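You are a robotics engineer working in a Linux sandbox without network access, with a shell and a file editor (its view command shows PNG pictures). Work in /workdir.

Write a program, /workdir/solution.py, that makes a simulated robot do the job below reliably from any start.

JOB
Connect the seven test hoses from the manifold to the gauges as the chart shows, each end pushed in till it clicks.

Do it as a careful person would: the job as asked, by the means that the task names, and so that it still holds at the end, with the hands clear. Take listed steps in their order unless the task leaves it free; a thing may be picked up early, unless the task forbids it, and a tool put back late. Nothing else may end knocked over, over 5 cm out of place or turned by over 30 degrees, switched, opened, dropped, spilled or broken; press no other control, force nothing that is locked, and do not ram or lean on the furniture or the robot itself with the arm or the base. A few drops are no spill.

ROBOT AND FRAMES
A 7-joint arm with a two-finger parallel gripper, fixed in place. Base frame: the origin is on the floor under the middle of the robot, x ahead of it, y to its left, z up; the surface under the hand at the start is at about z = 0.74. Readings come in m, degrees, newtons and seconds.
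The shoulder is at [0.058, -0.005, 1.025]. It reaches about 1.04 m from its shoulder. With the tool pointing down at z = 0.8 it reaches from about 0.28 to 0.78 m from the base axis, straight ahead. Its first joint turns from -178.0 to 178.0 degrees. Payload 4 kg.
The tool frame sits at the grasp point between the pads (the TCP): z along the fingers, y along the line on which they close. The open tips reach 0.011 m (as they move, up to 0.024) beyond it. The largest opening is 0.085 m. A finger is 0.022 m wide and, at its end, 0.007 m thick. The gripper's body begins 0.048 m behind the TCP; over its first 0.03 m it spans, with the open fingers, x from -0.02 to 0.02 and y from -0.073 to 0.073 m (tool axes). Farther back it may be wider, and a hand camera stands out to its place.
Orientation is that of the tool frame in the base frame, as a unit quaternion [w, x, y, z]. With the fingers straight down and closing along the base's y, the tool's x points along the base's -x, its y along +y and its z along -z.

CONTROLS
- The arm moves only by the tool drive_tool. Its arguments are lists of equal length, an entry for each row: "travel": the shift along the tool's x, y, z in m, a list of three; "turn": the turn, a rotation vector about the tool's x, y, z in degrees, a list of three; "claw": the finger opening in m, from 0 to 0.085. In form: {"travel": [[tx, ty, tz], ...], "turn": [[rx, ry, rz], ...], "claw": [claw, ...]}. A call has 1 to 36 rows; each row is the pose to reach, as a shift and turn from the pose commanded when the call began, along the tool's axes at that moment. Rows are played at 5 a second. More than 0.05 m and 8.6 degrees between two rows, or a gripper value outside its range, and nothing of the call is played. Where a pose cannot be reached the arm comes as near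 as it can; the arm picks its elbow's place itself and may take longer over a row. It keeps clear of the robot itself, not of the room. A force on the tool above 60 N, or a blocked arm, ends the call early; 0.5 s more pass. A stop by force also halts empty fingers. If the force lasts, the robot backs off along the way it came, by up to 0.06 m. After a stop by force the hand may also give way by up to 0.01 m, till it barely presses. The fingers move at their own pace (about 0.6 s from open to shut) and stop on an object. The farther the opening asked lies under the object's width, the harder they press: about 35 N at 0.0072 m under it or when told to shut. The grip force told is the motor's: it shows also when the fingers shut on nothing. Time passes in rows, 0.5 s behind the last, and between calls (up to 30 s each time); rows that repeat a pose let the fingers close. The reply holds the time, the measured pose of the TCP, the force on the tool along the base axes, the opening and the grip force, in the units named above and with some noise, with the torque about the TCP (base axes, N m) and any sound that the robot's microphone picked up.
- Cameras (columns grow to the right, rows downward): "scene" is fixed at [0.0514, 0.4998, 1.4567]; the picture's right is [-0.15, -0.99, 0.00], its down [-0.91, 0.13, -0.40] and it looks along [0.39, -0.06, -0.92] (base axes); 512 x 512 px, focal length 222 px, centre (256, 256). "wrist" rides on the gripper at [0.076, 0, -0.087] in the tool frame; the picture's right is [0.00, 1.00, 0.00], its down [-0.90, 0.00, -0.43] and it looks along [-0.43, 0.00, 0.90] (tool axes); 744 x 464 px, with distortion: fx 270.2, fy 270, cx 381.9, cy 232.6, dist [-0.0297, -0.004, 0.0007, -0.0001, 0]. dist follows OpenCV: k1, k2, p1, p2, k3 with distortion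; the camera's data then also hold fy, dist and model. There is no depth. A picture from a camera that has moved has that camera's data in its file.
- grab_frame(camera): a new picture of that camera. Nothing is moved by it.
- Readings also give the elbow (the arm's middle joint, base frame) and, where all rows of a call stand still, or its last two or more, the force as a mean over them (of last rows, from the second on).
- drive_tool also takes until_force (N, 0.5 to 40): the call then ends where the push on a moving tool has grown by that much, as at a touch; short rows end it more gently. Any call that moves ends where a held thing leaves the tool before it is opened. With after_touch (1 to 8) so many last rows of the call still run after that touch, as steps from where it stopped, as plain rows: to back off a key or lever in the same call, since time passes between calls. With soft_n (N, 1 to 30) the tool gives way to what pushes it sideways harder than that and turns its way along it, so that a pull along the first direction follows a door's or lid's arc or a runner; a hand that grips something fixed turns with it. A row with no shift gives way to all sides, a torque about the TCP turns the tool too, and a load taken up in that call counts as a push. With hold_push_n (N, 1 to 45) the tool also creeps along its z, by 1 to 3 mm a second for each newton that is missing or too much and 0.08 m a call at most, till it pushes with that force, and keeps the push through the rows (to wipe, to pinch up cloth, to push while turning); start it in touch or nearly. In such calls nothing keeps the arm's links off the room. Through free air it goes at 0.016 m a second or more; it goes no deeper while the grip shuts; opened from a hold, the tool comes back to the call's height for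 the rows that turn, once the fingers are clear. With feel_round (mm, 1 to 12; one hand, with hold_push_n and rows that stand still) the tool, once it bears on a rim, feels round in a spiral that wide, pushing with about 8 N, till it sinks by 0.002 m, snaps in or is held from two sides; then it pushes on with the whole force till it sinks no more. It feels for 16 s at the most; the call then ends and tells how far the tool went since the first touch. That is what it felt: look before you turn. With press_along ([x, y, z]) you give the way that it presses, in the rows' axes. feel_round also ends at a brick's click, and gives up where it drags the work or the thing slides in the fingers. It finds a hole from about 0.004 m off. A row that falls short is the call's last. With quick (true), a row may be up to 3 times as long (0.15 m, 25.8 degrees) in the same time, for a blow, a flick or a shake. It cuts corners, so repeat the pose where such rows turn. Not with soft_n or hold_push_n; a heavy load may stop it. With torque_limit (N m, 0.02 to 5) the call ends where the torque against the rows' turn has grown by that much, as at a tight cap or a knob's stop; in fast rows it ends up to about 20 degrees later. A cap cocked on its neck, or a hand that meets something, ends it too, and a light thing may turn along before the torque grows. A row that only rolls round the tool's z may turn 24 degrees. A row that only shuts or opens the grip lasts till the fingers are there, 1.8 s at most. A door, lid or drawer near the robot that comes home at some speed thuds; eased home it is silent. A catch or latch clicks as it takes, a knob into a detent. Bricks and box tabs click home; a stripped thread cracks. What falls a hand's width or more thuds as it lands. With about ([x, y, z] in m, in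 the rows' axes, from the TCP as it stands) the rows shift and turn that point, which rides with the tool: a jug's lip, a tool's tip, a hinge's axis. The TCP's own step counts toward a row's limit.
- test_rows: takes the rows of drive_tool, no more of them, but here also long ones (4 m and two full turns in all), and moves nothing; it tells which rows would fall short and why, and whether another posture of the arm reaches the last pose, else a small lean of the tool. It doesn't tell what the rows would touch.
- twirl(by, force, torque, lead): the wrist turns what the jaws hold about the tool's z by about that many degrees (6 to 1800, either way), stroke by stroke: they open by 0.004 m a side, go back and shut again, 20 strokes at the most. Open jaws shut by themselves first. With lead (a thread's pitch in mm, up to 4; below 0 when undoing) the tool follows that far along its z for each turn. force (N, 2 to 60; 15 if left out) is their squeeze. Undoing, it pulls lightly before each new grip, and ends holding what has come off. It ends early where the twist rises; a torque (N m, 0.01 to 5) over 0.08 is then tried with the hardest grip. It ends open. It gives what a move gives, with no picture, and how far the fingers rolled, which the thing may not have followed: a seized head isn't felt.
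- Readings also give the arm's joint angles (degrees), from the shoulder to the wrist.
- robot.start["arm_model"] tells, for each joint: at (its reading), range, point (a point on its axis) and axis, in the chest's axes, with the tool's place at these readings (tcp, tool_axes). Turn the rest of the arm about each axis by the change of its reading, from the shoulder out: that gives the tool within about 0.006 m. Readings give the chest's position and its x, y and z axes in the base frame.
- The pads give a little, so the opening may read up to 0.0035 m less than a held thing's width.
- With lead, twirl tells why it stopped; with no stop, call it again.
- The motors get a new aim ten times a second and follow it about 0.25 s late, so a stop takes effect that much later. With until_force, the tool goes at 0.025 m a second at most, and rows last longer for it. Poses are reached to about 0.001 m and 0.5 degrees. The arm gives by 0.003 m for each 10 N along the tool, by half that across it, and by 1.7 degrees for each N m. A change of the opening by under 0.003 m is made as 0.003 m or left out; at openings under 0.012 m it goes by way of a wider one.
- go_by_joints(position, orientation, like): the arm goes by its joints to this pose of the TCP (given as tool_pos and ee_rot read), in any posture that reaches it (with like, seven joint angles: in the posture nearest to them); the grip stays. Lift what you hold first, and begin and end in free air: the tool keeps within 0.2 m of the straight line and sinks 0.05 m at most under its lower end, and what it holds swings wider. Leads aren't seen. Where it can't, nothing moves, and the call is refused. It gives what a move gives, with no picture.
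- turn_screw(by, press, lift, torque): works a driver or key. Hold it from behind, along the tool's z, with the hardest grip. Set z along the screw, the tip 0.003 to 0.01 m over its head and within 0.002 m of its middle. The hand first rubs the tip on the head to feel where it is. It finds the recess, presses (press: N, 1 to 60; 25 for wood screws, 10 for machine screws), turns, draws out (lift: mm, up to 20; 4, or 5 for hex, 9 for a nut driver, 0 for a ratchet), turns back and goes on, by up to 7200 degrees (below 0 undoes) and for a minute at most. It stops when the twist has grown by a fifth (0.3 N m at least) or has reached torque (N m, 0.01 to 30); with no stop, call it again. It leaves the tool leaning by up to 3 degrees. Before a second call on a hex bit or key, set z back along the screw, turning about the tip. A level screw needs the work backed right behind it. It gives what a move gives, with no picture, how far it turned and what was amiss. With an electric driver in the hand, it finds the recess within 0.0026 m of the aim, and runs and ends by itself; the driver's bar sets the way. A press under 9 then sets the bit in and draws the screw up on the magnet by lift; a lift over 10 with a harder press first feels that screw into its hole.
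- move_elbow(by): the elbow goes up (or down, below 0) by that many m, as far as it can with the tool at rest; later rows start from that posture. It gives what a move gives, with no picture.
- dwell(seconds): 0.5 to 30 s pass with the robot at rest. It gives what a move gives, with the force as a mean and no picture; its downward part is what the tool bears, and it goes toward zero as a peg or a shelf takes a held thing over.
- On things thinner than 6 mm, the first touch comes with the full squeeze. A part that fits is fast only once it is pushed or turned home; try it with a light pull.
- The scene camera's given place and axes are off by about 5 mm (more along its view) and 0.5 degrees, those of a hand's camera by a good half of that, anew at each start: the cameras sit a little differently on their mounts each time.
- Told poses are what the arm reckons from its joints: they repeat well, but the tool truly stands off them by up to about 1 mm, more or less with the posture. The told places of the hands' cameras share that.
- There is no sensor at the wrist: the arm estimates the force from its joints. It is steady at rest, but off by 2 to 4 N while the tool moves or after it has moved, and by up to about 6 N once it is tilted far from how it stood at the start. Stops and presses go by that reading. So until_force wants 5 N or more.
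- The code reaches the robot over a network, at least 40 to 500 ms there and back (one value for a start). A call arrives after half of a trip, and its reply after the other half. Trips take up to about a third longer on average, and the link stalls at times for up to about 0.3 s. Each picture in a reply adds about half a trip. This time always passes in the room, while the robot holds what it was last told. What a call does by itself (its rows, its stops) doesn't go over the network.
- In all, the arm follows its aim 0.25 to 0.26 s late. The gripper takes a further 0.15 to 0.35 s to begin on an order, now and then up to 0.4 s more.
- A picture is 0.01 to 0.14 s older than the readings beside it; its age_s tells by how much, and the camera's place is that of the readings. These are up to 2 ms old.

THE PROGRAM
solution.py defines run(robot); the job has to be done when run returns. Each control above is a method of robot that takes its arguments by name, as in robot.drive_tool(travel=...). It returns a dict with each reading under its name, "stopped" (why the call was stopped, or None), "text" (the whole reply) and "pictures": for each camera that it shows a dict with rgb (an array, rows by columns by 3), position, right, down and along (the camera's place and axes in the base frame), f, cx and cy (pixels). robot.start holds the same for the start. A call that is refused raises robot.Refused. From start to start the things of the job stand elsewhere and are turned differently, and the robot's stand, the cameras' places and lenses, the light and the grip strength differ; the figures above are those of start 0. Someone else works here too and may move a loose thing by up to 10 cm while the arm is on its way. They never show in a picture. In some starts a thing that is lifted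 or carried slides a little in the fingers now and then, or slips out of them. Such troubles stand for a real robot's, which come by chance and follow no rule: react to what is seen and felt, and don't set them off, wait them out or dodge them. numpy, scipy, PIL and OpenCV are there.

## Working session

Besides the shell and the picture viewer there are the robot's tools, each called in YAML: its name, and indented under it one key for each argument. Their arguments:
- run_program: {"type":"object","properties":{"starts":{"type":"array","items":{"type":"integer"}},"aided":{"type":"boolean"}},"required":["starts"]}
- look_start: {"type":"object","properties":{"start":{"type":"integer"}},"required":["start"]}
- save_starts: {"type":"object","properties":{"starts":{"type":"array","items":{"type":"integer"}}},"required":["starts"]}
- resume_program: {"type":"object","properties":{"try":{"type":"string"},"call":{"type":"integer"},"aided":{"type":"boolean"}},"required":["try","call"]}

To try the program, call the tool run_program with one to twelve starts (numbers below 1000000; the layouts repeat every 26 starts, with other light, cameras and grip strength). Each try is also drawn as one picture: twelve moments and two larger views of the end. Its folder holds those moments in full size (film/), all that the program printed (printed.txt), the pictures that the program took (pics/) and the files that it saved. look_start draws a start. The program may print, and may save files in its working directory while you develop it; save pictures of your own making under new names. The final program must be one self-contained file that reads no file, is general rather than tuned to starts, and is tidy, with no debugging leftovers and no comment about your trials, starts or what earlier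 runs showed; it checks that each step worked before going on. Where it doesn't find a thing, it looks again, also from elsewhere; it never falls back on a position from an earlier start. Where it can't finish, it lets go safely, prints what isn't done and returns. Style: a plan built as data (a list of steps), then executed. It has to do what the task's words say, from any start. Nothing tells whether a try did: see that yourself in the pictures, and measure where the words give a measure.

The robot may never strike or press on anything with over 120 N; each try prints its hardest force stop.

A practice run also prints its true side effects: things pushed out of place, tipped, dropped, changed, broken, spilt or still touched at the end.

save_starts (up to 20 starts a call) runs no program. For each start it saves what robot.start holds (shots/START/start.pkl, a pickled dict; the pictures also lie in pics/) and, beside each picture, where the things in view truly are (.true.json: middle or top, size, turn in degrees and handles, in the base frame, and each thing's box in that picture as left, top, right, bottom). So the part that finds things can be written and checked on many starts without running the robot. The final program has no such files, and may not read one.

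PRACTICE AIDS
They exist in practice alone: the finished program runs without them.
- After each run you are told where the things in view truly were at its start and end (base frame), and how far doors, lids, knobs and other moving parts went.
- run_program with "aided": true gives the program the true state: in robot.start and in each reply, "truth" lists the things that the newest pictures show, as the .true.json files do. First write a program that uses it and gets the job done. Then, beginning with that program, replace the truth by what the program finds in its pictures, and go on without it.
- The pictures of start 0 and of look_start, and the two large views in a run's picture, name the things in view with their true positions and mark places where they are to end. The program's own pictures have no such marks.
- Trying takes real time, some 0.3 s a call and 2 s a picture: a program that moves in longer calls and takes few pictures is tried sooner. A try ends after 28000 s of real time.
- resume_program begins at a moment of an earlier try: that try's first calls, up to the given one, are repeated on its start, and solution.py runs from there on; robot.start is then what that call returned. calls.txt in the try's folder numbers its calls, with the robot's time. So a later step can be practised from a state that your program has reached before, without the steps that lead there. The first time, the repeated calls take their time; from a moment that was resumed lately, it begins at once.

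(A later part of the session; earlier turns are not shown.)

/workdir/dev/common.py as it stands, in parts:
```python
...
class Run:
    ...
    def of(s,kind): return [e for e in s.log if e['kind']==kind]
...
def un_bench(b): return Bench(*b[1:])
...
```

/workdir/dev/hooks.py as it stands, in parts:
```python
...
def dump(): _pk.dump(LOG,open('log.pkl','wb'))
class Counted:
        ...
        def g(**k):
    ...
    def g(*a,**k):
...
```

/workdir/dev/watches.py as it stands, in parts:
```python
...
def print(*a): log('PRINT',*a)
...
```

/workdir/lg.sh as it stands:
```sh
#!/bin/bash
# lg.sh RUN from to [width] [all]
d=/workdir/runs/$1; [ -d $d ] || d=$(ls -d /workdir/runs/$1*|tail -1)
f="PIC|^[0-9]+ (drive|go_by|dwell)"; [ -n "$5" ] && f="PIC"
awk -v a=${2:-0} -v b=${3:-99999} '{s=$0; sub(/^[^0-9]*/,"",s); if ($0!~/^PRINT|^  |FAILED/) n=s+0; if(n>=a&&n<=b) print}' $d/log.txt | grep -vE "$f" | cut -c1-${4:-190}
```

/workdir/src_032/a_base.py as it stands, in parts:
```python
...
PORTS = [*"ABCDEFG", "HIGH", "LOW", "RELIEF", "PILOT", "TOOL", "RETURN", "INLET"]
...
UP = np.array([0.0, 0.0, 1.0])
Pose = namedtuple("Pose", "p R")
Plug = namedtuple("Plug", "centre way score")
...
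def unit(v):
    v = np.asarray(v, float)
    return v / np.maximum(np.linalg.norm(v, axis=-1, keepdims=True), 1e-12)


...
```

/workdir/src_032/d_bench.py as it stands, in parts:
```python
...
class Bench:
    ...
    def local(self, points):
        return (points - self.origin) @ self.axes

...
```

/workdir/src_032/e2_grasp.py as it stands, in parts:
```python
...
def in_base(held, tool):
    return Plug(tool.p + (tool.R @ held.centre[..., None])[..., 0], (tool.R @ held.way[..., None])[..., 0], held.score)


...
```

```bash
cd /workdir && ./lg.sh 032_start5 715 740 200 all; ./lg.sh 032_start12 596 612 200 all; ./lg.sh 032_start0 838 850 200 all
```

```text
715 drive 1422.7 3 q [71, 36, -18, 135, 114, 45, 20] (-91.9 -6.9 91.6) F [8.62, -4.02, 24.43] o 0.0092 28.6   
716 drive 1424.2 4 q [71, 36, -18, 136, 114, 46, 19] (-91.8 -8.1 92.0) F [10.89, -0.07, 21.78] o 0.0092 29.0   
717 drive 1425.7 4 q [71, 36, -18, 136, 114, 47, 18] (-92.2 -9.5 92.2) F [14.13, 1.73, 23.47] o 0.0092 29.1   
718 drive 1427.0 3 q [71, 36, -18, 136, 114, 47, 18] (-92.2 -10.0 92.3) F [15.82, 3.75, 22.71] o 0.0092 28.7   
719 drive 1428.2 3 q [72, 36, -18, 137, 115, 48, 17] (-91.9 -10.7 92.1) F [16.71, 5.34, 24.2] o 0.0092 28.6   
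720 drive 1429.9 5 q [71, 35, -18, 136, 114, 46, 19] (-91.9 -10.0 92.2) F [7.86, -0.64, 27.22] o 0.0092 28.6   
721 drive 1431.6 5 q [70, 35, -18, 135, 113, 44, 21] (-92.1 -8.5 92.3) F [0.92, -5.64, 27.72] o 0.0092 28.8   
722 drive 1433.0 4 q [69, 35, -18, 135, 113, 43, 22] (-91.4 -5.9 92.0) F [-2.38, -7.91, 24.79] o 0.0092 28.8   
723 drive 1434.1 2 q [69, 34, -18, 135, 114, 42, 22] (-90.8 -5.6 94.1) F [-1.0, 0.7, 7.8] o 0.0092 28.8   
< 723 push 0.1s False depth 10.6 T(-90.2 -0.1 60.0) tilt 3
724 drive 1436.0 2 q [69, 34, -18, 135, 114, 43, 22] (-90.9 -5.7 94.2) F [-1.23, 1.36, 2.84] o 0.0216 0.1   
725 drive 1436.8 1 q [69, 33, -18, 135, 113, 41, 23] (-90.8 -6.1 97.2) F [-1.0, 0.9, 0.0] o 0.0216 0.1   
726 drive 1438.3 2 q [69, 33, -18, 135, 113, 42, 23] (-90.9 -7.3 97.0) F [-1.1, 1.45, 0.68] o 0.0092 28.5   
727 drive 1439.5 3 q [69, 33, -18, 135, 113, 42, 23] (-90.9 -7.2 97.0) F [-1.91, 0.17, 2.94] o 0.0092 29.3   
728 drive 1441.0 4 q [69, 33, -18, 135, 113, 42, 23] (-90.9 -6.4 96.8) F [-1.55, -1.57, 11.34] o 0.0092 27.8   
729 drive 1442.5 4 q [69, 34, -18, 135, 114, 43, 22] (-91.0 -6.0 95.7) F [-0.29, -1.37, 16.69] o 0.0092 28.5   
730 drive 1443.9 4 q [69, 35, -18, 136, 115, 44, 20] (-91.1 -6.0 93.7) F [0.64, -1.43, 21.15] o 0.0092 28.3   
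731 drive 1445.4 4 q [69, 35, -18, 136, 115, 45, 20] (-91.1 -6.4 92.6) F [2.19, -0.64, 26.03] o 0.0092 29.1   
!732 drive 1446.9 4 q [69, 36, -19, 136, 116, 45, 19] (-91.0 -6.4 90.1) F [2.45, -0.48, 26.47] o 0.0092 28.1  ['heard: snap'] 
733 drive 1448.0 2 q [69, 35, -18, 135, 115, 43, 21] (-90.6 -5.4 92.6) F [1.5, 0.7, 7.8] o 0.0092 28.5   
< 733 push 0.0s True depth 12.1 T(-89.5 0.6 58.0) tilt 4
734 drive 1450.5 2 q [69, 34, -18, 135, 114, 43, 22] (-90.6 -4.9 95.0) F [-0.36, -0.51, 0.44] o 0.0221 0.0   
735 drive 1451.8 3 q [74, 24, -21, 139, 98, 41, 30] (-99.6 -56.2 139.2) F [0.2, 1.5, 0.2] o 0.0221 0.0   
736 drive 1453.0 1 q [74, 24, -21, 139, 98, 41, 30] (-99.4 -56.5 139.1) F [0.24, 1.54, 0.39] o 0.03 0.1   
===== 736 t=1453 plug in both ends of the blue hose
737 go_by 1457.9 0 q [65, -5, -22, 114, 38, 51, 106] (-99.6 -56.6 359.5) F [-0.4, 1.3, 0.5] o 0.03 0.0   
738 go_by 1465.9 0 q [71, 49, 0, 53, -4, 85, -36] (-226.2 84.8 186.7) F [-1.3, -1.0, -0.2] o 0.03 0.0   
740 go_by 1470.8 0 q [75, 35, -30, 106, 69, 49, -95] (-262.7 3.6 147.0) F [0.3, 0.5, 0.2] o 0.03 0.1   
596 drive 1304.8 3 q [63, 67, -5, 43, 47, 76, 74] (-51.6 128.4 99.2) F [-1.44, 1.27, -1.11] o 0.0092 29.8   
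597 drive 1306.4 4 q [63, 67, -5, 43, 47, 75, 73] (-51.9 128.3 99.1) F [-2.14, 0.27, 3.18] o 0.0092 29.7   
598 drive 1308.0 4 q [63, 67, -5, 44, 47, 75, 73] (-52.0 127.9 98.6) F [-3.13, -0.16, 7.44] o 0.0092 29.4   
599 drive 1309.6 4 q [63, 67, -5, 44, 47, 75, 73] (-52.1 127.8 98.2) F [-2.54, 0.44, 10.45] o 0.0092 30.0   
600 drive 1311.3 4 q [64, 67, -5, 44, 47, 75, 72] (-51.1 128.0 97.6) F [-3.25, -1.47, 14.97] o 0.0092 29.8   
601 drive 1312.9 4 q [64, 67, -5, 44, 47, 75, 72] (-50.9 127.7 96.7) F [-2.07, -1.6, 16.66] o 0.0092 29.7   
602 drive 1314.3 3 q [64, 67, -5, 44, 47, 74, 72] (-50.9 128.1 95.6) F [-1.08, -1.36, 19.07] o 0.0092 29.4   
603 drive 1315.8 3 q [64, 67, -5, 44, 47, 75, 72] (-51.4 127.6 94.9) F [-0.5, -1.27, 19.05] o 0.0092 29.4   
!604 drive 1317.2 3 q [64, 68, -5, 44, 47, 75, 72] (-53.6 126.8 89.6) F [-0.22, -0.25, 14.81] o 0.0092 29.3  ['heard: snap'] 
605 drive 1318.4 2 q [63, 68, -5, 43, 47, 75, 73] (-53.4 127.5 89.7) F [-3.3, 2.1, 0.1] o 0.0092 29.9   
< 605 push 0.0s True depth 15.1 T(-45.3 129.8 55.0) tilt 1
606 drive 1320.1 2 q [63, 68, -5, 42, 47, 76, 74] (-51.8 128.0 89.5) F [-1.98, 1.45, -1.21] o 0.0219 0.1   
607 drive 1321.5 3 q [68, 65, -6, 39, 45, 83, 74] (-99.0 110.6 138.9) F [-2.1, 1.0, -2.0] o 0.0219 0.1   
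608 drive 1323.0 1 q [68, 65, -6, 39, 45, 83, 74] (-98.9 110.9 139.4) F [-2.11, 1.15, -2.21] o 0.03 0.1   
===== 608 t=1323 clear the way for the green hose
===== 608 t=1323 plug in one end of the green hose
!609 go_by 1330.5 0 q [64, 69, -3, 24, -6, 73, -50] (-310.2 139.1 120.9) F [0.7, -1.3, -2.2] o 0.0305 0.1  ['heard: pop'] 
610 go_by 1332.2 0 q [67, 61, 0, 41, 1, 71, -38] (-260.2 82.9 107.0) F [-1.5, 0.6, -1.4] o 0.0305 0.1   
612 go_by 1336.8 0 q [73, 55, 0, 54, 5, 63, -98] (-289.2 38.6 110.7) F [-1.1, 0.2, -1.3] o 0.0305 0.0   
838 drive 1937.4 4 q [80, 71, -9, 36, 49, 83, 69] (-97.4 125.9 93.1) F [-0.76, -9.77, 24.06] o 0.0093 35.0   
839 drive 1938.8 3 q [79, 71, -9, 37, 49, 83, 69] (-97.1 126.0 93.2) F [-2.68, -8.82, 23.5] o 0.0093 34.6   
840 drive 1940.2 3 q [79, 71, -9, 37, 49, 83, 70] (-96.8 126.1 92.9) F [-4.82, -9.13, 23.8] o 0.0093 34.9   
!841 drive 1941.6 3 q [79, 71, -9, 37, 49, 82, 70] (-94.3 127.6 89.3) F [-5.95, -8.68, 20.15] o 0.0093 34.7  ['heard: snap'] 
842 drive 1942.8 2 q [79, 71, -9, 37, 49, 82, 70] (-94.2 127.6 89.3) F [-1.0, -4.1, 0.5] o 0.009 34.8   
< 842 push 0.1s True depth 15.4 T(-90.5 130.3 55.0) tilt 0
843 drive 1944.4 2 q [79, 71, -9, 37, 49, 82, 70] (-95.5 126.6 89.0) F [-2.27, -2.94, 0.85] o 0.0218 0.1   
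844 drive 1945.8 3 q [83, 69, -10, 31, 48, 90, 72] (-138.7 101.2 138.6) F [-1.9, -2.7, 0.3] o 0.0218 0.1   
845 drive 1947.2 1 q [83, 69, -10, 31, 48, 90, 72] (-138.7 101.3 138.8) F [-2.68, -2.98, 0.01] o 0.0294 0.0   
===== 845 t=1947 clear the way for the blue hose
===== 845 t=1947 plug in one end of the blue hose
!846 go_by 1955.9 0 q [82, 65, -19, 38, 33, 84, -87] (-243.1 11.3 107.9) F [10.1, -11.4, 0.5] o 0.0317 4.9 the arm was blocked; the commanded pose is now the measured one  ('like', [85, 64, -22, 37, 1
!847 go_by 1958.0 0 q [82, 64, -21, 37, 30, 83, -105] (-266.2 1.5 112.4) F [0.9, -1.4, 0.2] o 0.0301 0.0 the arm was blocked; the commanded pose is now the measured one ['heard: pop'] 
848 go_by 1959.5 0 q [87, 67, -23, 31, 22, 90, -114] (-329.4 -73.3 109.7) F [-2.0, -2.3, 0.7] o 0.0301 0.1   
850 go_by 1963.7 0 q [79, 44, -38, 90, 45, 52, -157] (-288.0 -195.8 113.7) F [-1.1, -1.1, 0.6] o 0.0301 0.0   
```

```bash
cd /workdir && cat dev/v_pics.py dev/v_over.py; grep -h "push.*True" runs/032_*/log.txt | awk '{print $7}' | sort -n | awk '{printf "%s ", $1}'; ls runs/032_start0/film | head -20; ./lg.sh 032_start0 33 282 170 | grep -v "^>" | head -90
```

```text
# v_pics.py RUN cols scale idx...
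exec(open('/workdir/dev/common.py').read())
R=Run(sys.argv[1]); ims=[]
for i in sys.argv[4:]:
    p=R.pic(int(i)); im=cv2.resize(u8(p),None,fx=float(sys.argv[3]),fy=float(sys.argv[3]),interpolation=cv2.INTER_AREA); cv2.putText(im,i,(5,20),0,0.7,(255,0,255),2); ims.append(im)
save('m',grid(ims,int(sys.argv[2])))
# v_over.py RUN[:maxcall]... : latest picture that shows most ports, cropped
exec(open('/workdir/dev/common.py').read())
ims=[]
for a in sys.argv[1:]:
    n,*m=a.split(':'); R=Run(n); m=int(m[0]) if m else 1e9; B=un_bench(R.of('state')[-1]['state']['bench'])
    for i in sorted(R.meta)[::-1]:
        if i>m or R.meta[i]['camera']!='wrist' or R.meta[i]['opening']<0.025: continue
        p=R.pic(i); uv=p.project(B.ports)
        if p.shows(uv).sum()>=12 and p.position[2]>TABLE+0.2 and np.linalg.norm((p.position-B.origin)[:2])<0.24: break
    G=lattice(B.world([0,0.06,0.06]),B.ex,-B.ey,0.25,0.15,0.001); im=sample(p.rgb,p.project(G)); im=np.ascontiguousarray(im.clip(0,255).astype(np.uint8)); cv2.putText(im,'%s %d'%(n,i),(5,20),0,0.6,(255,0,255),2); ims.append(im)
save('m',grid(ims,3))
10.9 12.1 12.1 12.2 12.3 12.3 12.3 12.5 12.5 12.6 12.6 12.7 12.7 12.7 12.7 12.7 12.7 12.8 12.9 12.9 12.9 12.9 12.9 13.0 13.0 13.0 13.0 13.0 13.1 13.1 13.1 13.2 13.2 13.2 13.2 13.2 13.2 13.2 13.3 13.3 13.3 13.4 13.4 13.4 13.4 13.4 13.4 13.5 13.6 13.6 13.6 13.6 13.6 13.6 13.6 13.7 13.7 13.7 13.7 13.8 13.8 13.8 13.8 13.8 13.9 13.9 14.0 14.0 14.0 14.0 14.0 14.0 14.0 14.1 14.1 14.1 14.2 14.2 14.2 14.3 14.3 14.3 14.4 14.4 14.5 14.5 14.5 14.5 14.5 14.6 14.6 14.6 14.6 14.6 14.6 14.6 14.7 14.7 14.7 14.7 14.7 14.8 14.8 14.9 14.9 14.9 14.9 14.9 14.9 14.9 15.0 15.0 15.0 15.0 15.0 15.1 15.1 15.1 15.1 15.1 15.1 15.1 15.1 15.1 15.2 15.2 15.2 15.2 15.2 15.2 15.2 15.2 15.2 15.3 15.3 15.3 15.3 15.3 15.3 15.3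 15.3 15.3 15.4 15.4 15.4 15.4 15.5 15.5 15.5 15.7 15.8 15.8 15.9 15.9 16.1 16.1 16.1 16.1 16.2 16.2 00_0s.png
01_69s.png
02_151s.png
03_242s.png
04_387s.png
05_599s.png
06_836s.png
07_1086s.png
08_1362s.png
09_1683s.png
10_2075s.png
11_2553s.png
< 33 survey 34.8s 
     blue r2.91 (-222.3 -125.4 6.5) az3 el-1 s0.75 | (-225.1 -85.5 7.2) az3 el0 s0.67
     green r3.10 (-240.5 104.0 6.7) az23 el-1 s0.83 | (-252.5 143.3 6.5) az22 el2 s0.74
     orange r3.20 (-213.7 -12.8 6.4) az-30 el-0 s0.80 | (-192.7 22.3 6.4) az-28 el2 s0.87
     red r3.17 (164.1 -49.6 7.7) az-178 el2 s0.83 | (165.2 -89.5 7.6) az-178 el2 s0.82
     yellow r2.96 (216.4 194.1 8.3) az-170 el0 s0.80 | (223.1 154.8 8.6) az-170 el-3 s0.78
     white r3.16 (250.5 -76.1 7.2) az-163 el-5 s0.81 | (262.5 -110.0 7.0) az-164 el-2 s0.78
     black r2.59 (185.9 26.5 7.8) az170 el4 s0.73 | (191.5 66.5 6.9) az169 el0 s0.58
< 33 connections 0.0s {'red': ['white']} white black yellow orange red green blue
===== 33 t=80 clear the way for the white hose
===== 33 t=80 plug in one end of the white hose
< 37 locate 2.8s white 2 pics r2.90 (262.6 -110.3 7.5) az-164 el1 s0.75 | (250.5 -76.3 8.2) az-161 el-0 s0.80 T(262.4 -110.7 7.0) tilt 90 T(250.4 -76.0 8.0) tilt 88
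< 37 plug_grasp 0.3s cost 0.7 (262.6 -110.3 7.5) az-164 el0 s0.75 tilt 56 roll 0 depth 0.0 claw 23 flip 1
< 42 pick 0.4s o 0.0173 curl 1.0 [-5.2  0.2 20.5] pitch 33.9 yaw 0.0 0.77 T(262.4 -110.7 7.0) tilt 90 tool[-5.5 -0.  21.1] T(250.4 -76.0 8.0) tilt 88 tool[-3.7 36.6 22.2]
< 42 holds_well 0.2s True
< 42 approach 0.2s E lean -30 land (-154 -93 42)
< 53 fit_held 0.3s [-5.3 -0.  20.3] pitch 35.1 yaw 1.0 0.72 from [-5.2  0.2 20.5] pitch 33.9 yaw 0.0 0.77 T(45.3 0.3 79.0) tilt 1 tool[-5.1 -0.6 20.6] M(45.0 -0.2 79.4)
< 53 port_shift 0.0s -0.3 -0.2 n2
< 63 enter 0.3s depth 5.7 [-6.1 -0.3 20.9] pitch 35.1 yaw 1.0 0.72 T(45.3 0.3 61.0) tilt 1 tool[-5.3 -0.6 20.7]
< 67 push 0.0s False depth 6.1 T(45.3 0.3 60.0) tilt 1
!75 drive 187.2 3 q [26, 42, -12, 109, -68, 32, -48] (51.0 -3.4 91.8) F [0.98, 3.6, 13.34] o 0.0093 35.2  ['heard: snap'] 
< 76 push 0.0s True depth 12.8 T(45.3 0.3 55.0) tilt 0
===== 79 t=193 plug in both ends of the white hose
< 84 free_ends 1.4s 0.93 sn0.48 (-17.0 -15.1 118.8) az42 el-18 s0.62 || 0.76 sn0.40 (156.4 -50.5 12.7) az-174 el6 s0.52 || 0.72 sn0.42 (215.8 -84.8 8.3) az8 el-5 s0.43
< 84 locate 1.9s white 2 pics r1.57 (-17.0 -15.1 118.8) az42 el-18 s0.62 T(45.3 0.3 55.0) tilt 0 T(-16.1 -192.8 -93.0) tilt 8
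< 84 plug_grasp 0.2s cost 3.5 (-17.0 -15.1 118.8) az42 el-18 s0.62 tilt 45 roll -16 depth 0.0 claw 28 flip 1
< 84 hose_grasp 1.8s cost 0.5 (-94.0 -23.7 182.2) az-139 el6 s0.00 tilt 0 roll 0 depth 14.0 claw 45 flip -1 along 0.192
< 90 pick SETBACK the fingers did not get hold of the white hose
PRINT plug in both ends of the white hose: the fingers did not get hold of the white hose
< 92 recover 0.0s 
< 98 free_ends 1.2s 0.48 sn0.48 (-38.3 -213.7 6.0) az-89 el11 s0.25 || 0.82 sn0.50 (-36.4 -185.1 11.4) az-99 el-7 s0.45
< 102 free_ends 1.4s 0.42 sn0.46 (-66.7 -210.8 44.7) az-173 el67 s0.20
< 106 free_ends 2.5s 0.39 sn0.48 (-64.9 -211.1 42.6) az-145 el71 s0.15 || 0.00 sn0.37  || 0.00 sn0.35 
< 110 free_ends 2.8s 0.43 sn0.47 (8.9 -199.2 66.1) az-32 el65 s0.21 || 0.00 sn0.47  || 0.00 sn0.42 
< 110 locate 12.0s white 6 pics r0.94  T(45.3 0.3 55.0) tilt 0 T(-16.1 -192.8 -93.0) tilt 8
< 110 plug_grasp 0.0s none
< 110 hose_grasp 1.2s cost 0.3 (-32.3 -107.6 77.7) az-104 el-10 s0.00 tilt 0 roll 0 depth 14.0 claw 45 flip 1 along 0.156
< 115 pick 0.0s o 0.0038 curl -1.0 [-5.8  1.1  4.7] pitch 89.8 yaw 0.2 0.00 
< 115 holds_well 0.0s False
< 115 combing_line 0.3s (101.5 56.6 25.9)(291.3 66.1 25.9)
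< 127 free_ends 1.3s 0.77 sn0.47 (176.8 -54.5 133.7) az151 el64 s0.47 || 0.95 sn0.48 (124.9 -43.3 14.5) az-28 el-22 s0.58 || 0.87 sn0.48 (137.0 -34.0 13.0) az-6 el-17 s0.
< 131 free_ends 2.1s 0.63 sn0.39 (81.6 -2.3 80.0) az179 el-2 s0.40 || 0.75 sn0.32 (-244.7 103.4 8.6) az-164 el-7 s0.47 || 0.61 sn0.15 (-231.7 -127.9 10.2) az-169 el2 s0.4
< 135 free_ends 2.6s 0.47 sn0.35 (126.2 -29.3 68.9) az-127 el64 s0.31 || 0.75 sn0.33 (-244.7 103.4 8.6) az-164 el-7 s0.47 || 0.61 sn0.16 (-231.7 -127.9 10.2) az-169 el2 s
< 139 free_ends 2.7s 0.59 sn0.46 (109.0 -18.5 28.3) az178 el27 s0.39 || 0.93 sn0.27 (51.1 192.1 82.2) az-155 el-3 s0.67 || 0.71 sn0.22 (130.4 197.4 81.9) az-9 el-8 s0.52
< 139 locate 14.3s white 6 pics r1.22 (51.1 192.1 82.2) az-155 el-3 s0.67 T(46.0 -0.4 56.0) tilt 2 T(74.3 -49.9 20.0) tilt 45
< 139 plug_grasp 0.0s cost inf (51.1 192.1 82.2) az-155 el-3 s0.67 tilt 56 roll 0 depth 0.0 claw 28 flip 1
< 139 hose_grasp 0.0s none along None
PRINT plug in both ends of the white hose: the white hose cannot be taken
< 141 recover 0.0s 
< 147 free_ends 1.6s 0.58 sn0.46 (184.0 -8.5 27.8) az-63 el4 s0.32 || 0.00 sn0.50  || 0.94 sn0.55 (-0.3 111.4 54.2) az9 el-18 s0.57
< 152 free_ends 1.9s 0.52 sn0.43 (113.0 30.0 9.2) az-151 el8 s0.30 || 0.00 sn0.50  || 0.94 sn0.55 (-0.3 111.4 54.2) az9 el-18 s0.57
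< 152 locate 6.5s white 4 pics r1.68 (-0.3 111.4 54.2) az9 el-18 s0.57 T(46.0 -0.4 56.0) tilt 2 T(74.3 -49.9 20.0) tilt 45
< 152 plug_grasp 0.1s cost 0.0 (-0.3 111.4 54.2) az9 el-18 s0.57 tilt 56 roll 0 depth 0.0 claw 28 flip 1
< 152 hose_grasp 0.5s cost 2.7 (-34.5 104.5 43.5) az-179 el-52 s0.00 tilt 20 roll 30 depth -1.0 claw 45 flip -1 along 0.156
< 158 pick 0.1s o 0.0048 curl 0.0 [-4.1  0.6 20.6] pitch -69.9 yaw 0.0 0.00 
< 158 holds_well 0.0s False
< 158 combing_line 0.2s (135.1 63.1 25.9)(299.0 22.3 25.9)
!159 go_by_joints REFUSED it found no way there; nothing moved (-16.6 37.8 171.5) [ 78.  45. -14.  98.  81.  66.  37.]
< 159 carry SETBACK the arm found no way to a pose
< 159 comb SETBACK the arm found no way to a pose
PRINT plug in both ends of the white hose: the arm found no way to a pose
< 161 recover 0.0s 
< 166 free_ends 1.3s 0.80 sn0.49 (133.8 33.5 98.8) az180 el35 s0.45 || 0.85 sn0.46 (180.6 -31.3 8.3) az-143 el20 s0.50 || 0.82 sn0.45 (214.6 24.0 10.2) az47 el-16 s0.48
< 170 free_ends 2.2s 0.63 sn0.42 (77.7 -8.6 47.1) az-162 el33 s0.44 || 0.78 sn0.30 (131.5 189.4 66.7) az17 el-5 s0.49 || 0.77 sn0.29 (-89.3 187.9 64.2) az166 el-4 s0.49
< 174 free_ends 2.7s 0.80 sn0.53 (99.3 -10.7 71.8) az-159 el-2 s0.48 || 0.78 sn0.26 (-135.5 182.9 64.8) az176 el-1 s0.55 || 0.77 sn0.29 (-89.3 187.9 64.2) az166 el-4 s0.4
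< 178 free_ends 2.7s 0.91 sn0.67 (82.5 -6.9 92.0) az-162 el42 s0.47 || 0.82 sn0.31 (5.0 203.6 66.6) az145 el0 s0.56 || 0.84 sn0.31 (-86.5 196.2 69.4) az151 el3 s0.54
< 178 locate 10.8s white 6 pics r1.35  T(46.0 -0.4 56.0) tilt 2 T(74.3 -49.9 20.0) tilt 45
< 178 plug_grasp 0.0s none
< 178 hose_grasp 1.5s cost 0.8 (187.0 38.5 49.8) az-99 el-40 s0.00 tilt 40 roll 0 depth 14.0 claw 45 flip -1 along 0.192
< 183 pick 0.1s o 0.0038 curl -1.0 [-15.1  -0.3   8.9] pitch -49.9 yaw 0.3 0.00 
< 183 holds_well 0.0s False
< 183 combing_line 0.2s (135.1 63.1 25.9)(299.0 22.3 25.9)
< 195 free_ends 1.2s 0.55 sn0.43 (74.4 -3.4 39.3) az-133 el49 s0.35 || 0.00 sn0.50  || 0.00 sn0.33 
< 200 free_ends 1.9s 0.50 sn0.42 (45.6 14.0 53.0) az-163 el19 s0.31 || 0.00 sn0.50  || 0.00 sn0.38 
< 204 free_ends 2.4s 0.49 sn0.39 (42.0 15.7 41.1) az-166 el0 s0.32 || 0.00 sn0.38  || 0.00 sn0.29 
< 208 free_ends 2.1s 0.45 sn0.41 (200.4 9.3 58.7) az-134 el71 s0.27 || 0.86 sn0.26 (-38.5 192.8 82.5) az-155 el-3 s0.62 || 0.86 sn0.28 (-82.6 193.0 82.3) az-156 el-4 s0.6
< 208 locate 9.1s white 6 pics r0.82  T(46.0 -0.4 56.0) tilt 2 T(57.3 -49.9 18.0) tilt 52
< 208 plug_grasp 0.0s none
< 208 hose_grasp 0.3s cost 0.7 (165.1 22.8 64.5) az36 el-23 s0.00 tilt 0 roll 0 depth 14.0 claw 45 flip -1 along 0.156
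< 213 pick 0.0s o 0.0045 curl 0.0 [-4.9  0.3  4.7] pitch -90.1 yaw 0.0 0.00 
< 213 holds_well 0.0s False
< 213 combing_line 0.2s (135.1 63.1 25.9)(299.0 22.3 25.9)
< 225 free_ends 1.4s 0.78 sn0.56 (61.5 -58.5 9.1) az-105 el-14 s0.43 || 0.83 sn0.38 (34.1 108.5 55.4) az-11 el-18 s0.52 || 0.83 sn0.50 (75.9 -15.6 46.9) az-136 el-26 s0.4
< 230 free_ends 1.9s 0.88 sn0.57 (47.1 4.6 80.3) az-169 el-5 s0.52 || 0.82 sn0.36 (34.1 108.5 55.4) az-11 el-18 s0.52 || 0.00 sn0.37 
< 234 free_ends 2.2s 0.46 sn0.38 (347.5 25.5 7.2) az-34 el11 s0.29 || 0.92 sn0.28 (6.2 193.1 78.9) az-151 el-3 s0.67 || 0.85 sn0.28 (50.2 196.0 79.6) az-161 el-8 s0.60
< 234 locate 9.2s white 6 pics r1.23 (6.2 193.1 78.9) az-151 el-3 s0.67 T(45.3 0.3 57.0) tilt 1 T(68.0 -53.5 19.0) tilt 47
< 234 plug_grasp 0.0s cost inf (6.2 193.1 78.9) az-151 el-3 s0.67 tilt 56 roll 0 depth 0.0 claw 28 flip 1
< 234 hose_grasp 0.0s none along None
PRINT plug in both ends of the white hose: the white hose cannot be taken
< 236 recover 0.0s 
```

```bash
cd /workdir && cat > dev/t_land.py <<'E'
exec(open('/workdir/dev/common.py').read())
rows=[]
for pre in sys.argv[1:]:
  for d in sorted(glob.glob(f'/workdir/runs/{pre}*')):
    R=Run(d.split('/')[-1]); L=R.log; b=un_bench(R.of('state')[-1]['state']['bench'])
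    for i,e in enumerate(L):
        if e['kind']=='approach' and e['result'][2] is not None:
            s=[x for x in L[:i] if x['kind']=='state'][-1]['state']; port,lean,land=e['result']; c=s['colour']
            nxt=[x for x in L[i+1:] if x['kind'] in('approach','leave','recover')][:1]
            if not nxt or nxt[0]['kind']!='leave': continue
            lv=nxt[0]['call']; loc=[x for x in L[i+1:] if x['kind']=='locate' and x['call']>lv][:1]
            if not loc: continue
            def free(lo,hi):
                T=[(m['call'],b.local(np.array(p)),t) for m in L if m['kind']=='move' and lo<=m['call']<=hi for n,p,t in m['truth'] if n==c+' hose plug' and np.linalg.norm((p-b.ports[port])[:2])>0.015]
                T+=[(m['call'],b.local(np.array(t['centre'])),t.get('tilt')) for m in L if m['kind']=='pic' and lo<=m['call']<=hi for t in m['truth'] or [] if t['name']==c+' hose plug' and np.linalg.norm((t['centre']-b.ports[port])[:2])>0.015]
                return sorted(T,key=lambda t:t[0])
            T=free(lv,loc[0]['call']); g=[x for x in L[i+1:] if x['kind']=='plug_grasp' and x['call']>lv][0]['result']
            fh=[x for x in L[i+1:] if x['kind']=='fit_held'][0]['call']; T0=free(fh,fh+2)
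            pos=T[-1][1] if T else (b.local(g[1][0]) if g[1] else None)
            way=g[1][1]@b.axes if g[1] and pos is not None and np.linalg.norm(b.local(g[1][0])-pos)<0.01 else None
            rows.append(dict(run=d.split('/')[-1],call=e['call'],c=c,port=port,lean=lean@b.axes,curl=s['curl'],land=land,pos=pos,pos0=T0[0][1] if T0 else None,way=way,cost=g[0],tilt=np.degrees(g[2][0]) if g[1] else None,root=b.local(b.ports[port]),pitch=np.degrees(np.arctan2(s['held'][1][0],s['held'][1][2]))))
pickle.dump(rows,open('/tmp/land.pkl','wb'))
az=lambda v:np.degrees(np.arctan2(v[1],v[0]))
for r in sorted(rows,key=lambda r:(az(r['land']-r['root'])//25,r['curl']*np.cross(r['lean'],UP)@np.cross(UP,r['land']-r['root']))):
    w=unit((r['land']-r['root'])*[1,1,0]); u=r['curl']*np.cross(r['lean'],UP); p=r['pos']
    print('%-4s%5d %-3s %s lean%5.0f U%5.0f|%.1f| way%5.0f'%(r['run'][9:],r['call'],r['c'][:3],PORTS[r['port']][:1],az(r['lean']),az(u),abs(r['curl']),az(w)),'-> ' + ('?' if p is None else 'az%5.0f r%4.0f (%4.0f %4.0f %3.0f)'%(az(p-r['root']),np.linalg.norm((p-r['root'])[:2])*1000,*p*1000)), 'pl%5.0f'%az(r['way']) if r['way'] is not None else '   ?   ','c%.1f t%s'%(r['cost'],r['tilt'] and int(r['tilt'])), '' if r['pos0'] is None else 'pre(%.0f %.0f %.0f)'%tuple(r['pos0']*1000))
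E
python3 dev/t_land.py 032
```

```text
20    723 blu B lean  -10 U   80|1.0| way -150 -> az -168 r 152 (-239  -32   7) pl -135 c1.6 t45 pre(-239 -32 8)
20    604 gre D lean  -50 U   40|1.0| way -160 -> az -168 r 176 (-173  -36  17) pl -100 c3.3 t20 pre(-171 -40 22)
18    984 whi E lean  -60 U   30|1.0| way -155 -> az -157 r 146 ( -90  -56  19) pl -111 c0.2 t45 pre(-95 -59 19)
12    386 ora F lean  -60 U   30|0.8| way -155 -> az -142 r 101 (  11  -63  14) pl  -38 c1.8 t35 
14    636 ora F lean  -70 U   20|1.0| way -160 -> az -151 r 131 ( -25  -63  18) pl -119 c0.0 t56 
20    439 ora F lean  -60 U -150|1.0| way -155 -> az -161 r 194 ( -94  -62  18) pl -116 c0.6 t45 pre(-95 -61 18)
18    441 gre D lean  -40 U -130|0.2| way -155 -> az -149 r 201 (-172 -104  13) pl -120 c0.2 t45 pre(-174 -103 13)
2     390 ora F lean  -50 U -140|0.8| way -155 -> az -163 r 189 ( -90  -55   9) pl   98 c3.0 t0.0 pre(-91 -54 9)
12    293 whi E lean  -50 U -140|1.0| way -155 -> az -141 r 209 (-118 -131  11) pl -108 c0.2 t45 pre(-117 -132 10)
20    125 bla G lean  -50 U -140|1.0| way -155 -> az -146 r 209 ( -38 -118   9) pl -114 c0.7 t45 
18    524 ora F lean  -50 U -140|1.0| way -160 -> az -112 r 213 (  12 -198 -40)    ?    cinf tNone pre(10 -196 -42)
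14   1111 blu B lean  -50 U -140|1.0| way -160 -> az  128 r 246 (-242  194  12) pl  140 c0.2 t45 
11    650 bla G lean  -40 U -130|1.0| way -155 -> az -147 r 203 ( -34 -112  13) pl -115 c0.2 t45 
14    149 bla G lean  -40 U -130|1.0| way -155 -> az -105 r 199 (  82 -192 -77)    ?    cinf tNone 
12     57 yel C lean  -40 U -130|1.0| way -155 -> az -117 r 215 (-144 -191 -95)    ?    cinf tNone 
12    202 bla G lean  -40 U -130|1.0| way -155 -> az -145 r 200 ( -28 -116  11) pl -110 c0.5 t45 
8     961 blu B lean  -40 U -130|1.0| way -155 -> az -154 r 166 (-239  -73   7) pl -121 c0.2 t45 pre(-239 -73 7)
0      42 whi E lean  -30 U -120|1.0| way -155 -> az -108 r 202 ( -16 -193 -93)    ?    c3.5 t45 pre(-18 -194 -67)
11    286 ora F lean  -40 U   50|1.0| way -150 -> ?    ?    cinf tNone 
2     142 bla G lean  -40 U -130|0.8| way -150 -> az -150 r 191 ( -30  -95  13) pl -137 c0.2 t45 
14     54 whi E lean  -40 U -130|1.0| way -150 -> az -129 r 188 ( -73 -146  10) pl  -94 c0.8 t45 pre(-81 -146 11)
20     42 whi E lean -160 U  -70|1.0| way  -25 -> az  -33 r 188 ( 202 -103   8) pl  -71 c0.5 t45 pre(202 -103 8)
8     495 red A lean -140 U  -50|1.0| way  -25 -> az  -55 r 234 (  -2 -192 -21)    ?    cinf tNone pre(19 -179 5)
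8     800 gre D lean -140 U  -50|1.0| way  -25 -> az  -62 r 220 ( 104 -194 -77)    ?    c1.6 t35 
8     710 whi E lean -140 U  -50|1.0| way  -25 -> az  -18 r 144 ( 182  -44  14) pl  -71 c0.9 t45 pre(184 -45 13)
11    190 gre D lean -140 U  -50|1.0| way  -30 -> az  -39 r 202 ( 156 -128  11) pl  -64 c0.0 t56 pre(164 -122 11)
22    651 whi E lean -130 U  -40|1.0| way  -25 -> az  -46 r 186 ( 173 -135  11) pl  -83 c0.6 t45 pre(176 -136 13)
22    752 gre D lean -120 U  150|1.0| way  -30 -> az   -5 r 276 ( 275  -22   7) pl    5 c0.8 t35 pre(291 -21 11)
12    514 red A lean -120 U  150|1.0| way  -30 -> az  -40 r 142 ( -26  -92  13) pl  -92 c1.7 t35 pre(-28 -92 13)
14    759 red A lean -120 U  150|1.0| way  -30 -> az  -40 r 149 ( -20  -96  13) pl  -60 c0.4 t56 pre(-20 -96 13)
0     392 yel C lean -120 U  150|1.0| way  -30 -> az  -19 r 150 (  97  -49  21) pl  -73 c0.4 t45 pre(96 -48 21)
17     42 whi E lean -120 U  150|0.8| way  -30 -> az  -11 r 156 ( 198  -29   8) pl  -58 c6.4 t0.0 pre(199 -30 10)
17    570 ora F lean -120 U  150|1.0| way  -30 -> az  -25 r 162 ( 236  -70   7) pl  -53 c1.6 t35 
12    749 blu B lean -120 U  150|0.4| way  -25 -> az  -24 r 177 (  72  -71  16) pl  -74 c0.8 t35 pre(74 -65 17)
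21    470 whi E lean -120 U  150|1.0| way  -25 -> az  -17 r 132 ( 171  -38   7) pl  -81 c3.0 t0.0 pre(171 -40 10)
5     334 red A lean -130 U  140|0.5| way  -30 -> az  -26 r 175 (  22  -76  15) pl  -75 c0.6 t45 pre(21 -68 17)
22    558 red A lean -130 U  140|0.7| way  -30 -> az  -20 r 179 (  33  -61  17) pl  -67 c0.5 t45 pre(32 -61 17)
2    1018 gre D lean -130 U  140|0.8| way  -30 -> az   -9 r 171 ( 169  -27  10) pl  -94 cinf t56 pre(170 -27 10)
5     442 whi E lean -130 U  140|0.7| way  -25 -> az  -33 r 111 ( 137  -61  22) pl  -88 c0.9 t45 pre(137 -61 22)
20    527 red A lean -140 U  130|1.0| way  -30 -> az  -59 r 186 ( -39 -159   8) pl  -98 c1.5 t35 pre(-45 -159 8)
5     160 yel C lean -140 U  130|1.0| way  -30 -> az  -39 r 143 (  67  -89  14) pl  -82 c0.9 t45 pre(67 -89 14)
14    318 yel C lean -140 U  130|1.0| way  -30 -> az  -26 r 176 ( 113  -76  15) pl  -58 c0.2 t45 pre(118 -73 15)
2     259 yel C lean -140 U  130|1.0| way  -30 -> az  -27 r 131 (  72  -59  19) pl  -71 c0.9 t45 pre(73 -58 19)
18    668 yel C lean -140 U  130|1.0| way  -30 -> az  -31 r 168 (  99  -86  13) pl  -89 c1.9 t35 pre(97 -87 13)
11     42 red A lean -140 U  130|1.0| way  -30 -> az  -67 r  62 (-111  -57  20)    ?    c3.0 t0.0 pre(-95 -56 17)
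20    225 yel C lean -160 U  110|1.0| way  -30 -> az  -63 r 211 (  51 -188 -90)    ?    cinf tNone pre(53 -190 -79)
2     746 gre D lean -160 U  -70|1.0| way  -20 -> az  -64 r 216 (  96 -193 -92)    ?    cinf tNone 
2      42 whi E lean -150 U  -60|1.0| way  -25 -> az  -20 r 192 ( 225  -67   8) pl  -54 c1.7 t35 pre(225 -66 8)
17    826 red A lean -140 U  -50|1.0| way  -25 -> az  -32 r 191 (  28 -100  13) pl  -66 c0.9 t45 pre(29 -99 12)
14    946 gre D lean -140 U  -50|1.0| way  -25 -> az  -35 r 211 ( 172 -122  12) pl  -64 c0.2 t45 pre(172 -122 12)
18    118 red A lean -140 U  -50|0.8| way  -25 -> az  101 r  40 (-143   39   8) pl   29 cinf t56 pre(-127 25 65)
2     631 red A lean -130 U  -40|1.0| way  -20 -> az  -31 r 193 (  31  -99   7) pl  -31 c1.5 t35 pre(32 -100 9)
11    757 whi E lean -130 U  -40|1.0| way  -25 -> az  -31 r 182 ( 201  -95  11) pl  -72 c0.2 t45 pre(216 -101 17)
12    632 gre D lean -120 U  -30|1.0| way  -20 -> az  -31 r 206 ( 177 -106  10) pl  -62 c0.8 t35 pre(177 -106 11)
5     526 gre D lean -120 U  -30|1.0| way  -20 -> az  -55 r 236 ( 137 -192 -21)    ?    c0.0 t56 pre(138 -192 -20)
17   1047 blu B lean -120 U  -30|0.9| way  -20 -> az  -24 r 282 ( 168 -113   7) pl  -12 c0.1 t56 pre(171 -107 11)
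0     763 gre D lean -120 U  -30|0.3| way  -25 -> az  -33 r 211 ( 176 -116  11) pl  -66 c0.9 t45 pre(176 -116 11)
0     878 blu B lean -110 U  160|1.0| way  -20 -> az  -20 r 236 ( 131  -82  11) pl  -50 c0.8 t35 pre(131 -81 10)
0     677 red A lean -110 U  160|1.0| way  -20 -> az  -24 r 176 (  26  -72  15) pl  -76 c1.0 t45 pre(25 -71 17)
21    703 gre D lean -110 U  -20|1.0| way  -20 -> az  -24 r 210 ( 192  -85  12) pl  -62 c0.8 t35 pre(193 -86 13)
11    853 blu B lean -110 U  160|0.8| way  -20 -> az  -30 r 231 ( 109 -116   8) pl  -37 c0.8 t35 pre(109 -116 8)
17    369 yel C lean -110 U  160|1.0| way  -20 -> az  -26 r 177 ( 114  -78  15) pl  -72 c0.9 t45 pre(113 -77 14)
11    542 yel C lean -120 U  150|0.5| way  -25 -> az  -23 r 182 ( 122  -72   7) pl   60 c1.3 t45 pre(122 -72 7)
18    776 bla G lean  -70 U   20|0.2| way   20 -> az   24 r 112 ( 238   45  11) pl   12 c0.2 t45 
0     589 ora F lean -120 U  150|1.0| way    0 -> az   -7 r 175 ( 264  -21  10) pl  -43 c0.6 t45 
17    252 bla G lean -110 U  160|1.0| way   20 -> az   32 r 145 ( 258   77   8) pl   -1 c1.4 t35 
5      42 bla G lean  170 U   80|1.0| way   20 -> az   69 r 191 ( 203  179   7) pl   96 cinf t56 
21    272 ora F lean -150 U  120|1.0| way   15 -> az   22 r 255 ( 327   94   7) pl   40 c0.2 t45 
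22     42 bla G lean -140 U  -50|1.0| way   40 -> az   28 r 207 ( 317   98   7) pl    0 c0.2 t45 
5     243 ora F lean -150 U  -60|1.0| way   35 -> az   15 r 212 ( 295   55   7) pl   38 c2.1 t45 
22    240 ora F lean -140 U  -50|1.0| way   50 -> az   57 r 157 ( 174  132   7) pl   88 cinf t56 
21     62 bla G lean -140 U  -50|1.0| way   35 -> az   -8 r 216 ( 349  -28   7) pl  -32 c1.7 t56 
22    443 ora F lean -130 U  -40|1.0| way   35 -> az   15 r 156 ( 240   41   7) pl   54 c2.0 t45 
0     291 bla G lean -130 U  -40|1.0| way   25 -> az    2 r 220 ( 355    8   7) pl  -18 c0.0 t56 
8     387 ora F lean -180 U  -90|1.0| way   35 -> az   29 r  88 ( 167   43   9) pl   85 c2.5 t-10 pre(167 44 10)
8      42 bla G lean  170 U -100|1.0| way   40 -> az   18 r 131 ( 259   41   7) pl   59 c1.3 t45 
22    125 yel C lean -110 U  160|1.0| way  150 -> az  136 r 211 (-197  146  19) pl  174 c0.2 t45 pre(-194 147 19)
5     664 blu B lean -100 U  170|1.0| way  150 -> az  144 r 164 (-222   97  15) pl -177 c0.0 t56 pre(-222 98 15)
21    804 blu B lean  -90 U   -0|1.0| way  170 -> az  167 r  96 (-183   22  14) pl -167 c1.5 t45 pre(-186 21 13)
22   1088 blu B lean -100 U  -10|1.0| way  160 -> az -101 r 100 (-110  -98   9) pl  -94 c2.4 t0.0 pre(-118 -99 8)
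21    170 yel C lean -100 U  170|1.0| way  155 -> az  157 r 188 (-218   74  11) pl -180 c0.1 t56 pre(-219 79 12)
21    369 red A lean  -80 U -170|1.0| way  170 -> az  162 r 172 (-298   54   9) pl -155 c0.2 t45 pre(-303 59 9)
```

```bash
cd /workdir && cat > dev/t_traj.py <<'E'
exec(open('/workdir/dev/common.py').read())
for a in sys.argv[2:]:
    n,c=a.split(':'); c=int(c); R=Run(sys.argv[1]+'_start'+n); L=R.log; b=un_bench(R.of('state')[-1]['state']['bench'])
    s=[x for x in R.of('state') if x['call']<=c][-1]['state']; col=s['colour']; e=[x for x in R.of('approach') if x['call']==c][0]; held=Plug(*s['held'])
    fh=[x for x in R.of('fit_held') if x['call']>c][0]['call']
    print(a,col,'curl',round(s['curl'],1),'land',(e['result'][2][:2]*1000).round(),'port',PORTS[e['result'][0]])
    for m in L:
        if m['kind']=='move' and c<=m['call']<=fh:
            P=Pose(*m['pose']); h=in_base(held,P); az=lambda v:np.degrees(np.arctan2(*(v@b.axes)[1::-1]))
            T=[(b.local(np.array(p))*1000,t) for n,p,t in m['truth'] if n==col+' hose plug' and np.linalg.norm(p-h.centre)>0.02]
            H=[b.local(np.array(p))*1000 for n,p,t in m['truth'] if n==col+' test hose']
            print('   %d %s held(%4.0f %4.0f %4.0f) el%4.0f U%5.0f'%(m['call'],m['n'][:2],*b.local(h.centre)*1000,np.degrees(np.arcsin(h.way[2])),az(P.R[:,1]*np.sign(s['curl']))),' '.join('free(%4.0f %4.0f %4.0f) t%s'%(*p,t) for p,t in T))
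E
python3 dev/t_traj.py 032 8:495 20:225 18:524 0:42 5:526 14:946 0:677 14:1111
```

```text
8:495 red curl -1.0 land [ 64. -93.] port A
   495 dr held( 168  -51    8) el   0 U -120 free( 148  -86    7) t90
   496 go held( 172  -38  202) el -29 U  -92 free( 151  -88   13) t66
   497 go held(  95  -17  341) el -45 U -113 free(  41  -59   78) t26
   498 go held(   4 -127  318) el -66 U  -59 free( -16 -102   48) t21
   499 dw held(   4 -127  318) el -66 U  -60 free(   8 -105   40) t15
   500 go held(  13 -134  271) el -72 U  -55 free(  91 -196   20) t18
   501 go held( -56  -37  204) el -83 U  -46 free(  19 -180   -1) t35
   502 go held(-135    0  116) el -90 U  -50 free(  19 -180    3) t60
   503 dr held(-135   -0   79) el -90 U  -50 free(  19 -179    5) t70
20:225 yellow curl 1.0 land [ 145. -110.] port C
   225 dr held( 233  163    8) el  -0 U   78 free( 240  203    7) t90
   226 go held( 230  158  202) el -24 U   77 free( 241  210   13) t66
   227 go held( 166  158  342) el -44 U   87 free( 209  149   55) t11
   228 go held( 167   29  339) el -48 U   97 free( 249   19   56) t6
   229 go held( 169  -72  331) el -60 U   76 free( 206  -66   58) t10
   230 go held(  83  -99  315) el -77 U   81 free( 120  -99   46) t8
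   231 dw held(  84  -99  315) el -77 U   81 free( 163  -94   47) t2
   232 go held(  83 -119  269) el -77 U   88 free(  87  -82   24) t24
   233 go held(  31  -45  204) el -82 U  107 free(  56 -184  -29) t23
   234 go held( -45   -0  116) el -90 U  110 free(  61 -190  -53) t17
   235 dr held( -45   -0   79) el -90 U  110 free(  53 -190  -79) t11
18:524 orange curl 1.0 land [-117.  -76.] port F
   524 dr held(-205  119    7) el  -0 U  -66 
   525 go held(-204  117  202) el  -8 U  -62 
   526 go held(-182  164  355) el -28 U  -69 
   527 go held(-178   20  331) el -61 U -101 
   528 go held(-185 -107  324) el -79 U -113 
   529 go held( -78 -124  314) el -79 U -136 
   530 dw held( -78 -124  314) el -79 U -136 
   531 go held( -84 -132  270) el -74 U -141 
   532 go held(   8  -32  205) el -84 U -143 
   533 go held(  90    0  116) el -90 U -141 
   534 dr held(  90    0   79) el -90 U -141 
0:42 white curl 1.0 land [-154.  -93.] port E
   42 dr held( 263 -110    8) el  -0 U  106 free( 250  -76    8) t88
   43 go held( 263 -111  202) el -12 U   74 free( 249  -75   13) t66
   44 go held( 244   -1  360) el -23 U   23 free( 303  -58   64) t3
   45 go held( 147   -8  340) el -47 U  -32 free( 172  -75   65) t4
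   46 go held(  41  -57  325) el -74 U  -75 free(  29 -111   68) t5
   47 go held(-107 -144  318) el -67 U -108 free(-146 -171   71) t1
   48 dw held(-107 -143  318) el -67 U -108 free(-131 -162   66) t4
   49 go held(-127 -166  281) el -51 U -118 free(-169 -166   26) t1
   50 go held( -35  -38  204) el -82 U -112 free( -89 -128   22) t33
   51 go held(  46   -0  117) el -90 U -120 free( -23 -190  -64) t10
   52 dr held(  45   -0   79) el -90 U -120 free( -20 -194  -67) t12
5:526 green curl -1.0 land [207. -75.] port D
   526 dr held(-210  195    8) el   0 U  115 free(-227  230    7) t90
   527 go held(-211  198  202) el  -1 U  137 free(-224  236   11) t71
   528 go held(-263  255  381) el  -2 U  176 free(-245  145   58) t5
   529 go held(-261  136  369) el -14 U  177 free(-353   20   74) t14
   530 go held(-320  -53  358) el -25 U -115 free(-190  -86   62) t11
   531 go held(-168  -39  352) el -31 U -117 free(-159 -100   52) t11
   532 go held( -10  -97  329) el -65 U  -67 free(  58 -125   55) t3
   533 go held( 161 -110  313) el -86 U  -51 free( 193 -108   46) t8
   534 dw held( 161 -110  313) el -86 U  -51 free( 234 -114   46) t2
   535 go held( 171 -127  269) el -78 U  -44 free( 211 -111   25) t15
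   536 go held(  82  -34  205) el -84 U  -61 free( 210 -178    4) t37
   537 go held(  -0    0  117) el -90 U  -30 free( 139 -190  -22) t35
   538 dr held(   0   -0   79) el -90 U  -30 free( 138 -192  -20) t40
14:946 green curl -1.0 land [199. -93.] port D
   946 dr held(-246   99    8) el  -0 U  106 free(-241  138    7) t90
   947 go held(-247   99  202) el   0 U  132 free(-241  142   11) t71
   948 go held(-273  170  384) el   1 U  168 free(-303   93   55) t3
   949 go held(-284  -10  345) el -40 U -147 free(-276  -89   55) t4
   950 go held(-151  -25  344) el -41 U -125 free(-138  -95   54) t4
   951 go held( -16  -80  328) el -66 U  -76 free(  21 -137   59) t2
   952 go held( 148 -115  313) el -87 U  -69 free( 192 -145   51) t2
   953 dw held( 147 -115  313) el -87 U  -69 free( 185 -141   48) t3
   954 go held( 150 -134  270) el -75 U  -65 free( 185 -141   48) t3
   955 go held(  79  -38  204) el -86 U  -54 free( 183 -129   23) t31
   956 go held(  -0   -0  117) el -90 U  -50 free( 174 -122   13) t66
   957 dr held(  -0    0   79) el -90 U  -50 free( 172 -122   12) t70
0:677 red curl 1.0 land [ 72. -75.] port A
   677 dr held( 165  -90    7) el  -0 U   91 free( 164  -49    7) t90
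   678 go held( 165  -89  202) el -42 U  108 free( 161  -39   13) t65
   679 go held( 128 -124  326) el -74 U  140 free( 144  -45   61) t2
   680 go held(  52 -134  315) el -79 U  152 free(  23  -72   48) t4
   681 dw held(  53 -134  315) el -79 U  152 free(  48  -72   45) t2
   682 go held(  60 -142  272) el -69 U  154 free(  31 -132   23) t27
   683 go held( -51  -32  205) el -87 U  157 free(  29  -73   18) t51
   684 go held(-135    0  117) el -90 U  160 free(  24  -72   17) t55
   685 dr held(-134   -0   79) el -90 U  160 free(  25  -71   17) t55
14:1111 blue curl 1.0 land [-297.  -75.] port B
   1111 dr held(-240  -58    8) el  -0 U  -86 free(-239  -98    7) t90
   1112 go held(-241  -57  202) el -41 U  -80 free(-344  -69   14) t65
   1113 go held(-179  -87  325) el -73 U -101 free(-217   -8   63) t2
   1114 go held(-249 -129  320) el -63 U -115 free(-294  -67   49) t8
   1115 dw held(-249 -129  319) el -63 U -115 free(-253  -62   44) t1
   1116 go held(-238 -109  271) el -69 U  -97 free(-290  -46   25) t17
   1117 go held(-172  -31  204) el -76 U -132 free(-282   52   18) t51
   1118 go held( -90   -0  117) el -90 U -140 free(-240  194   12) t69
   1119 dr held( -90    0   79) el -90 U -140 free(-241  194   11) t71
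```

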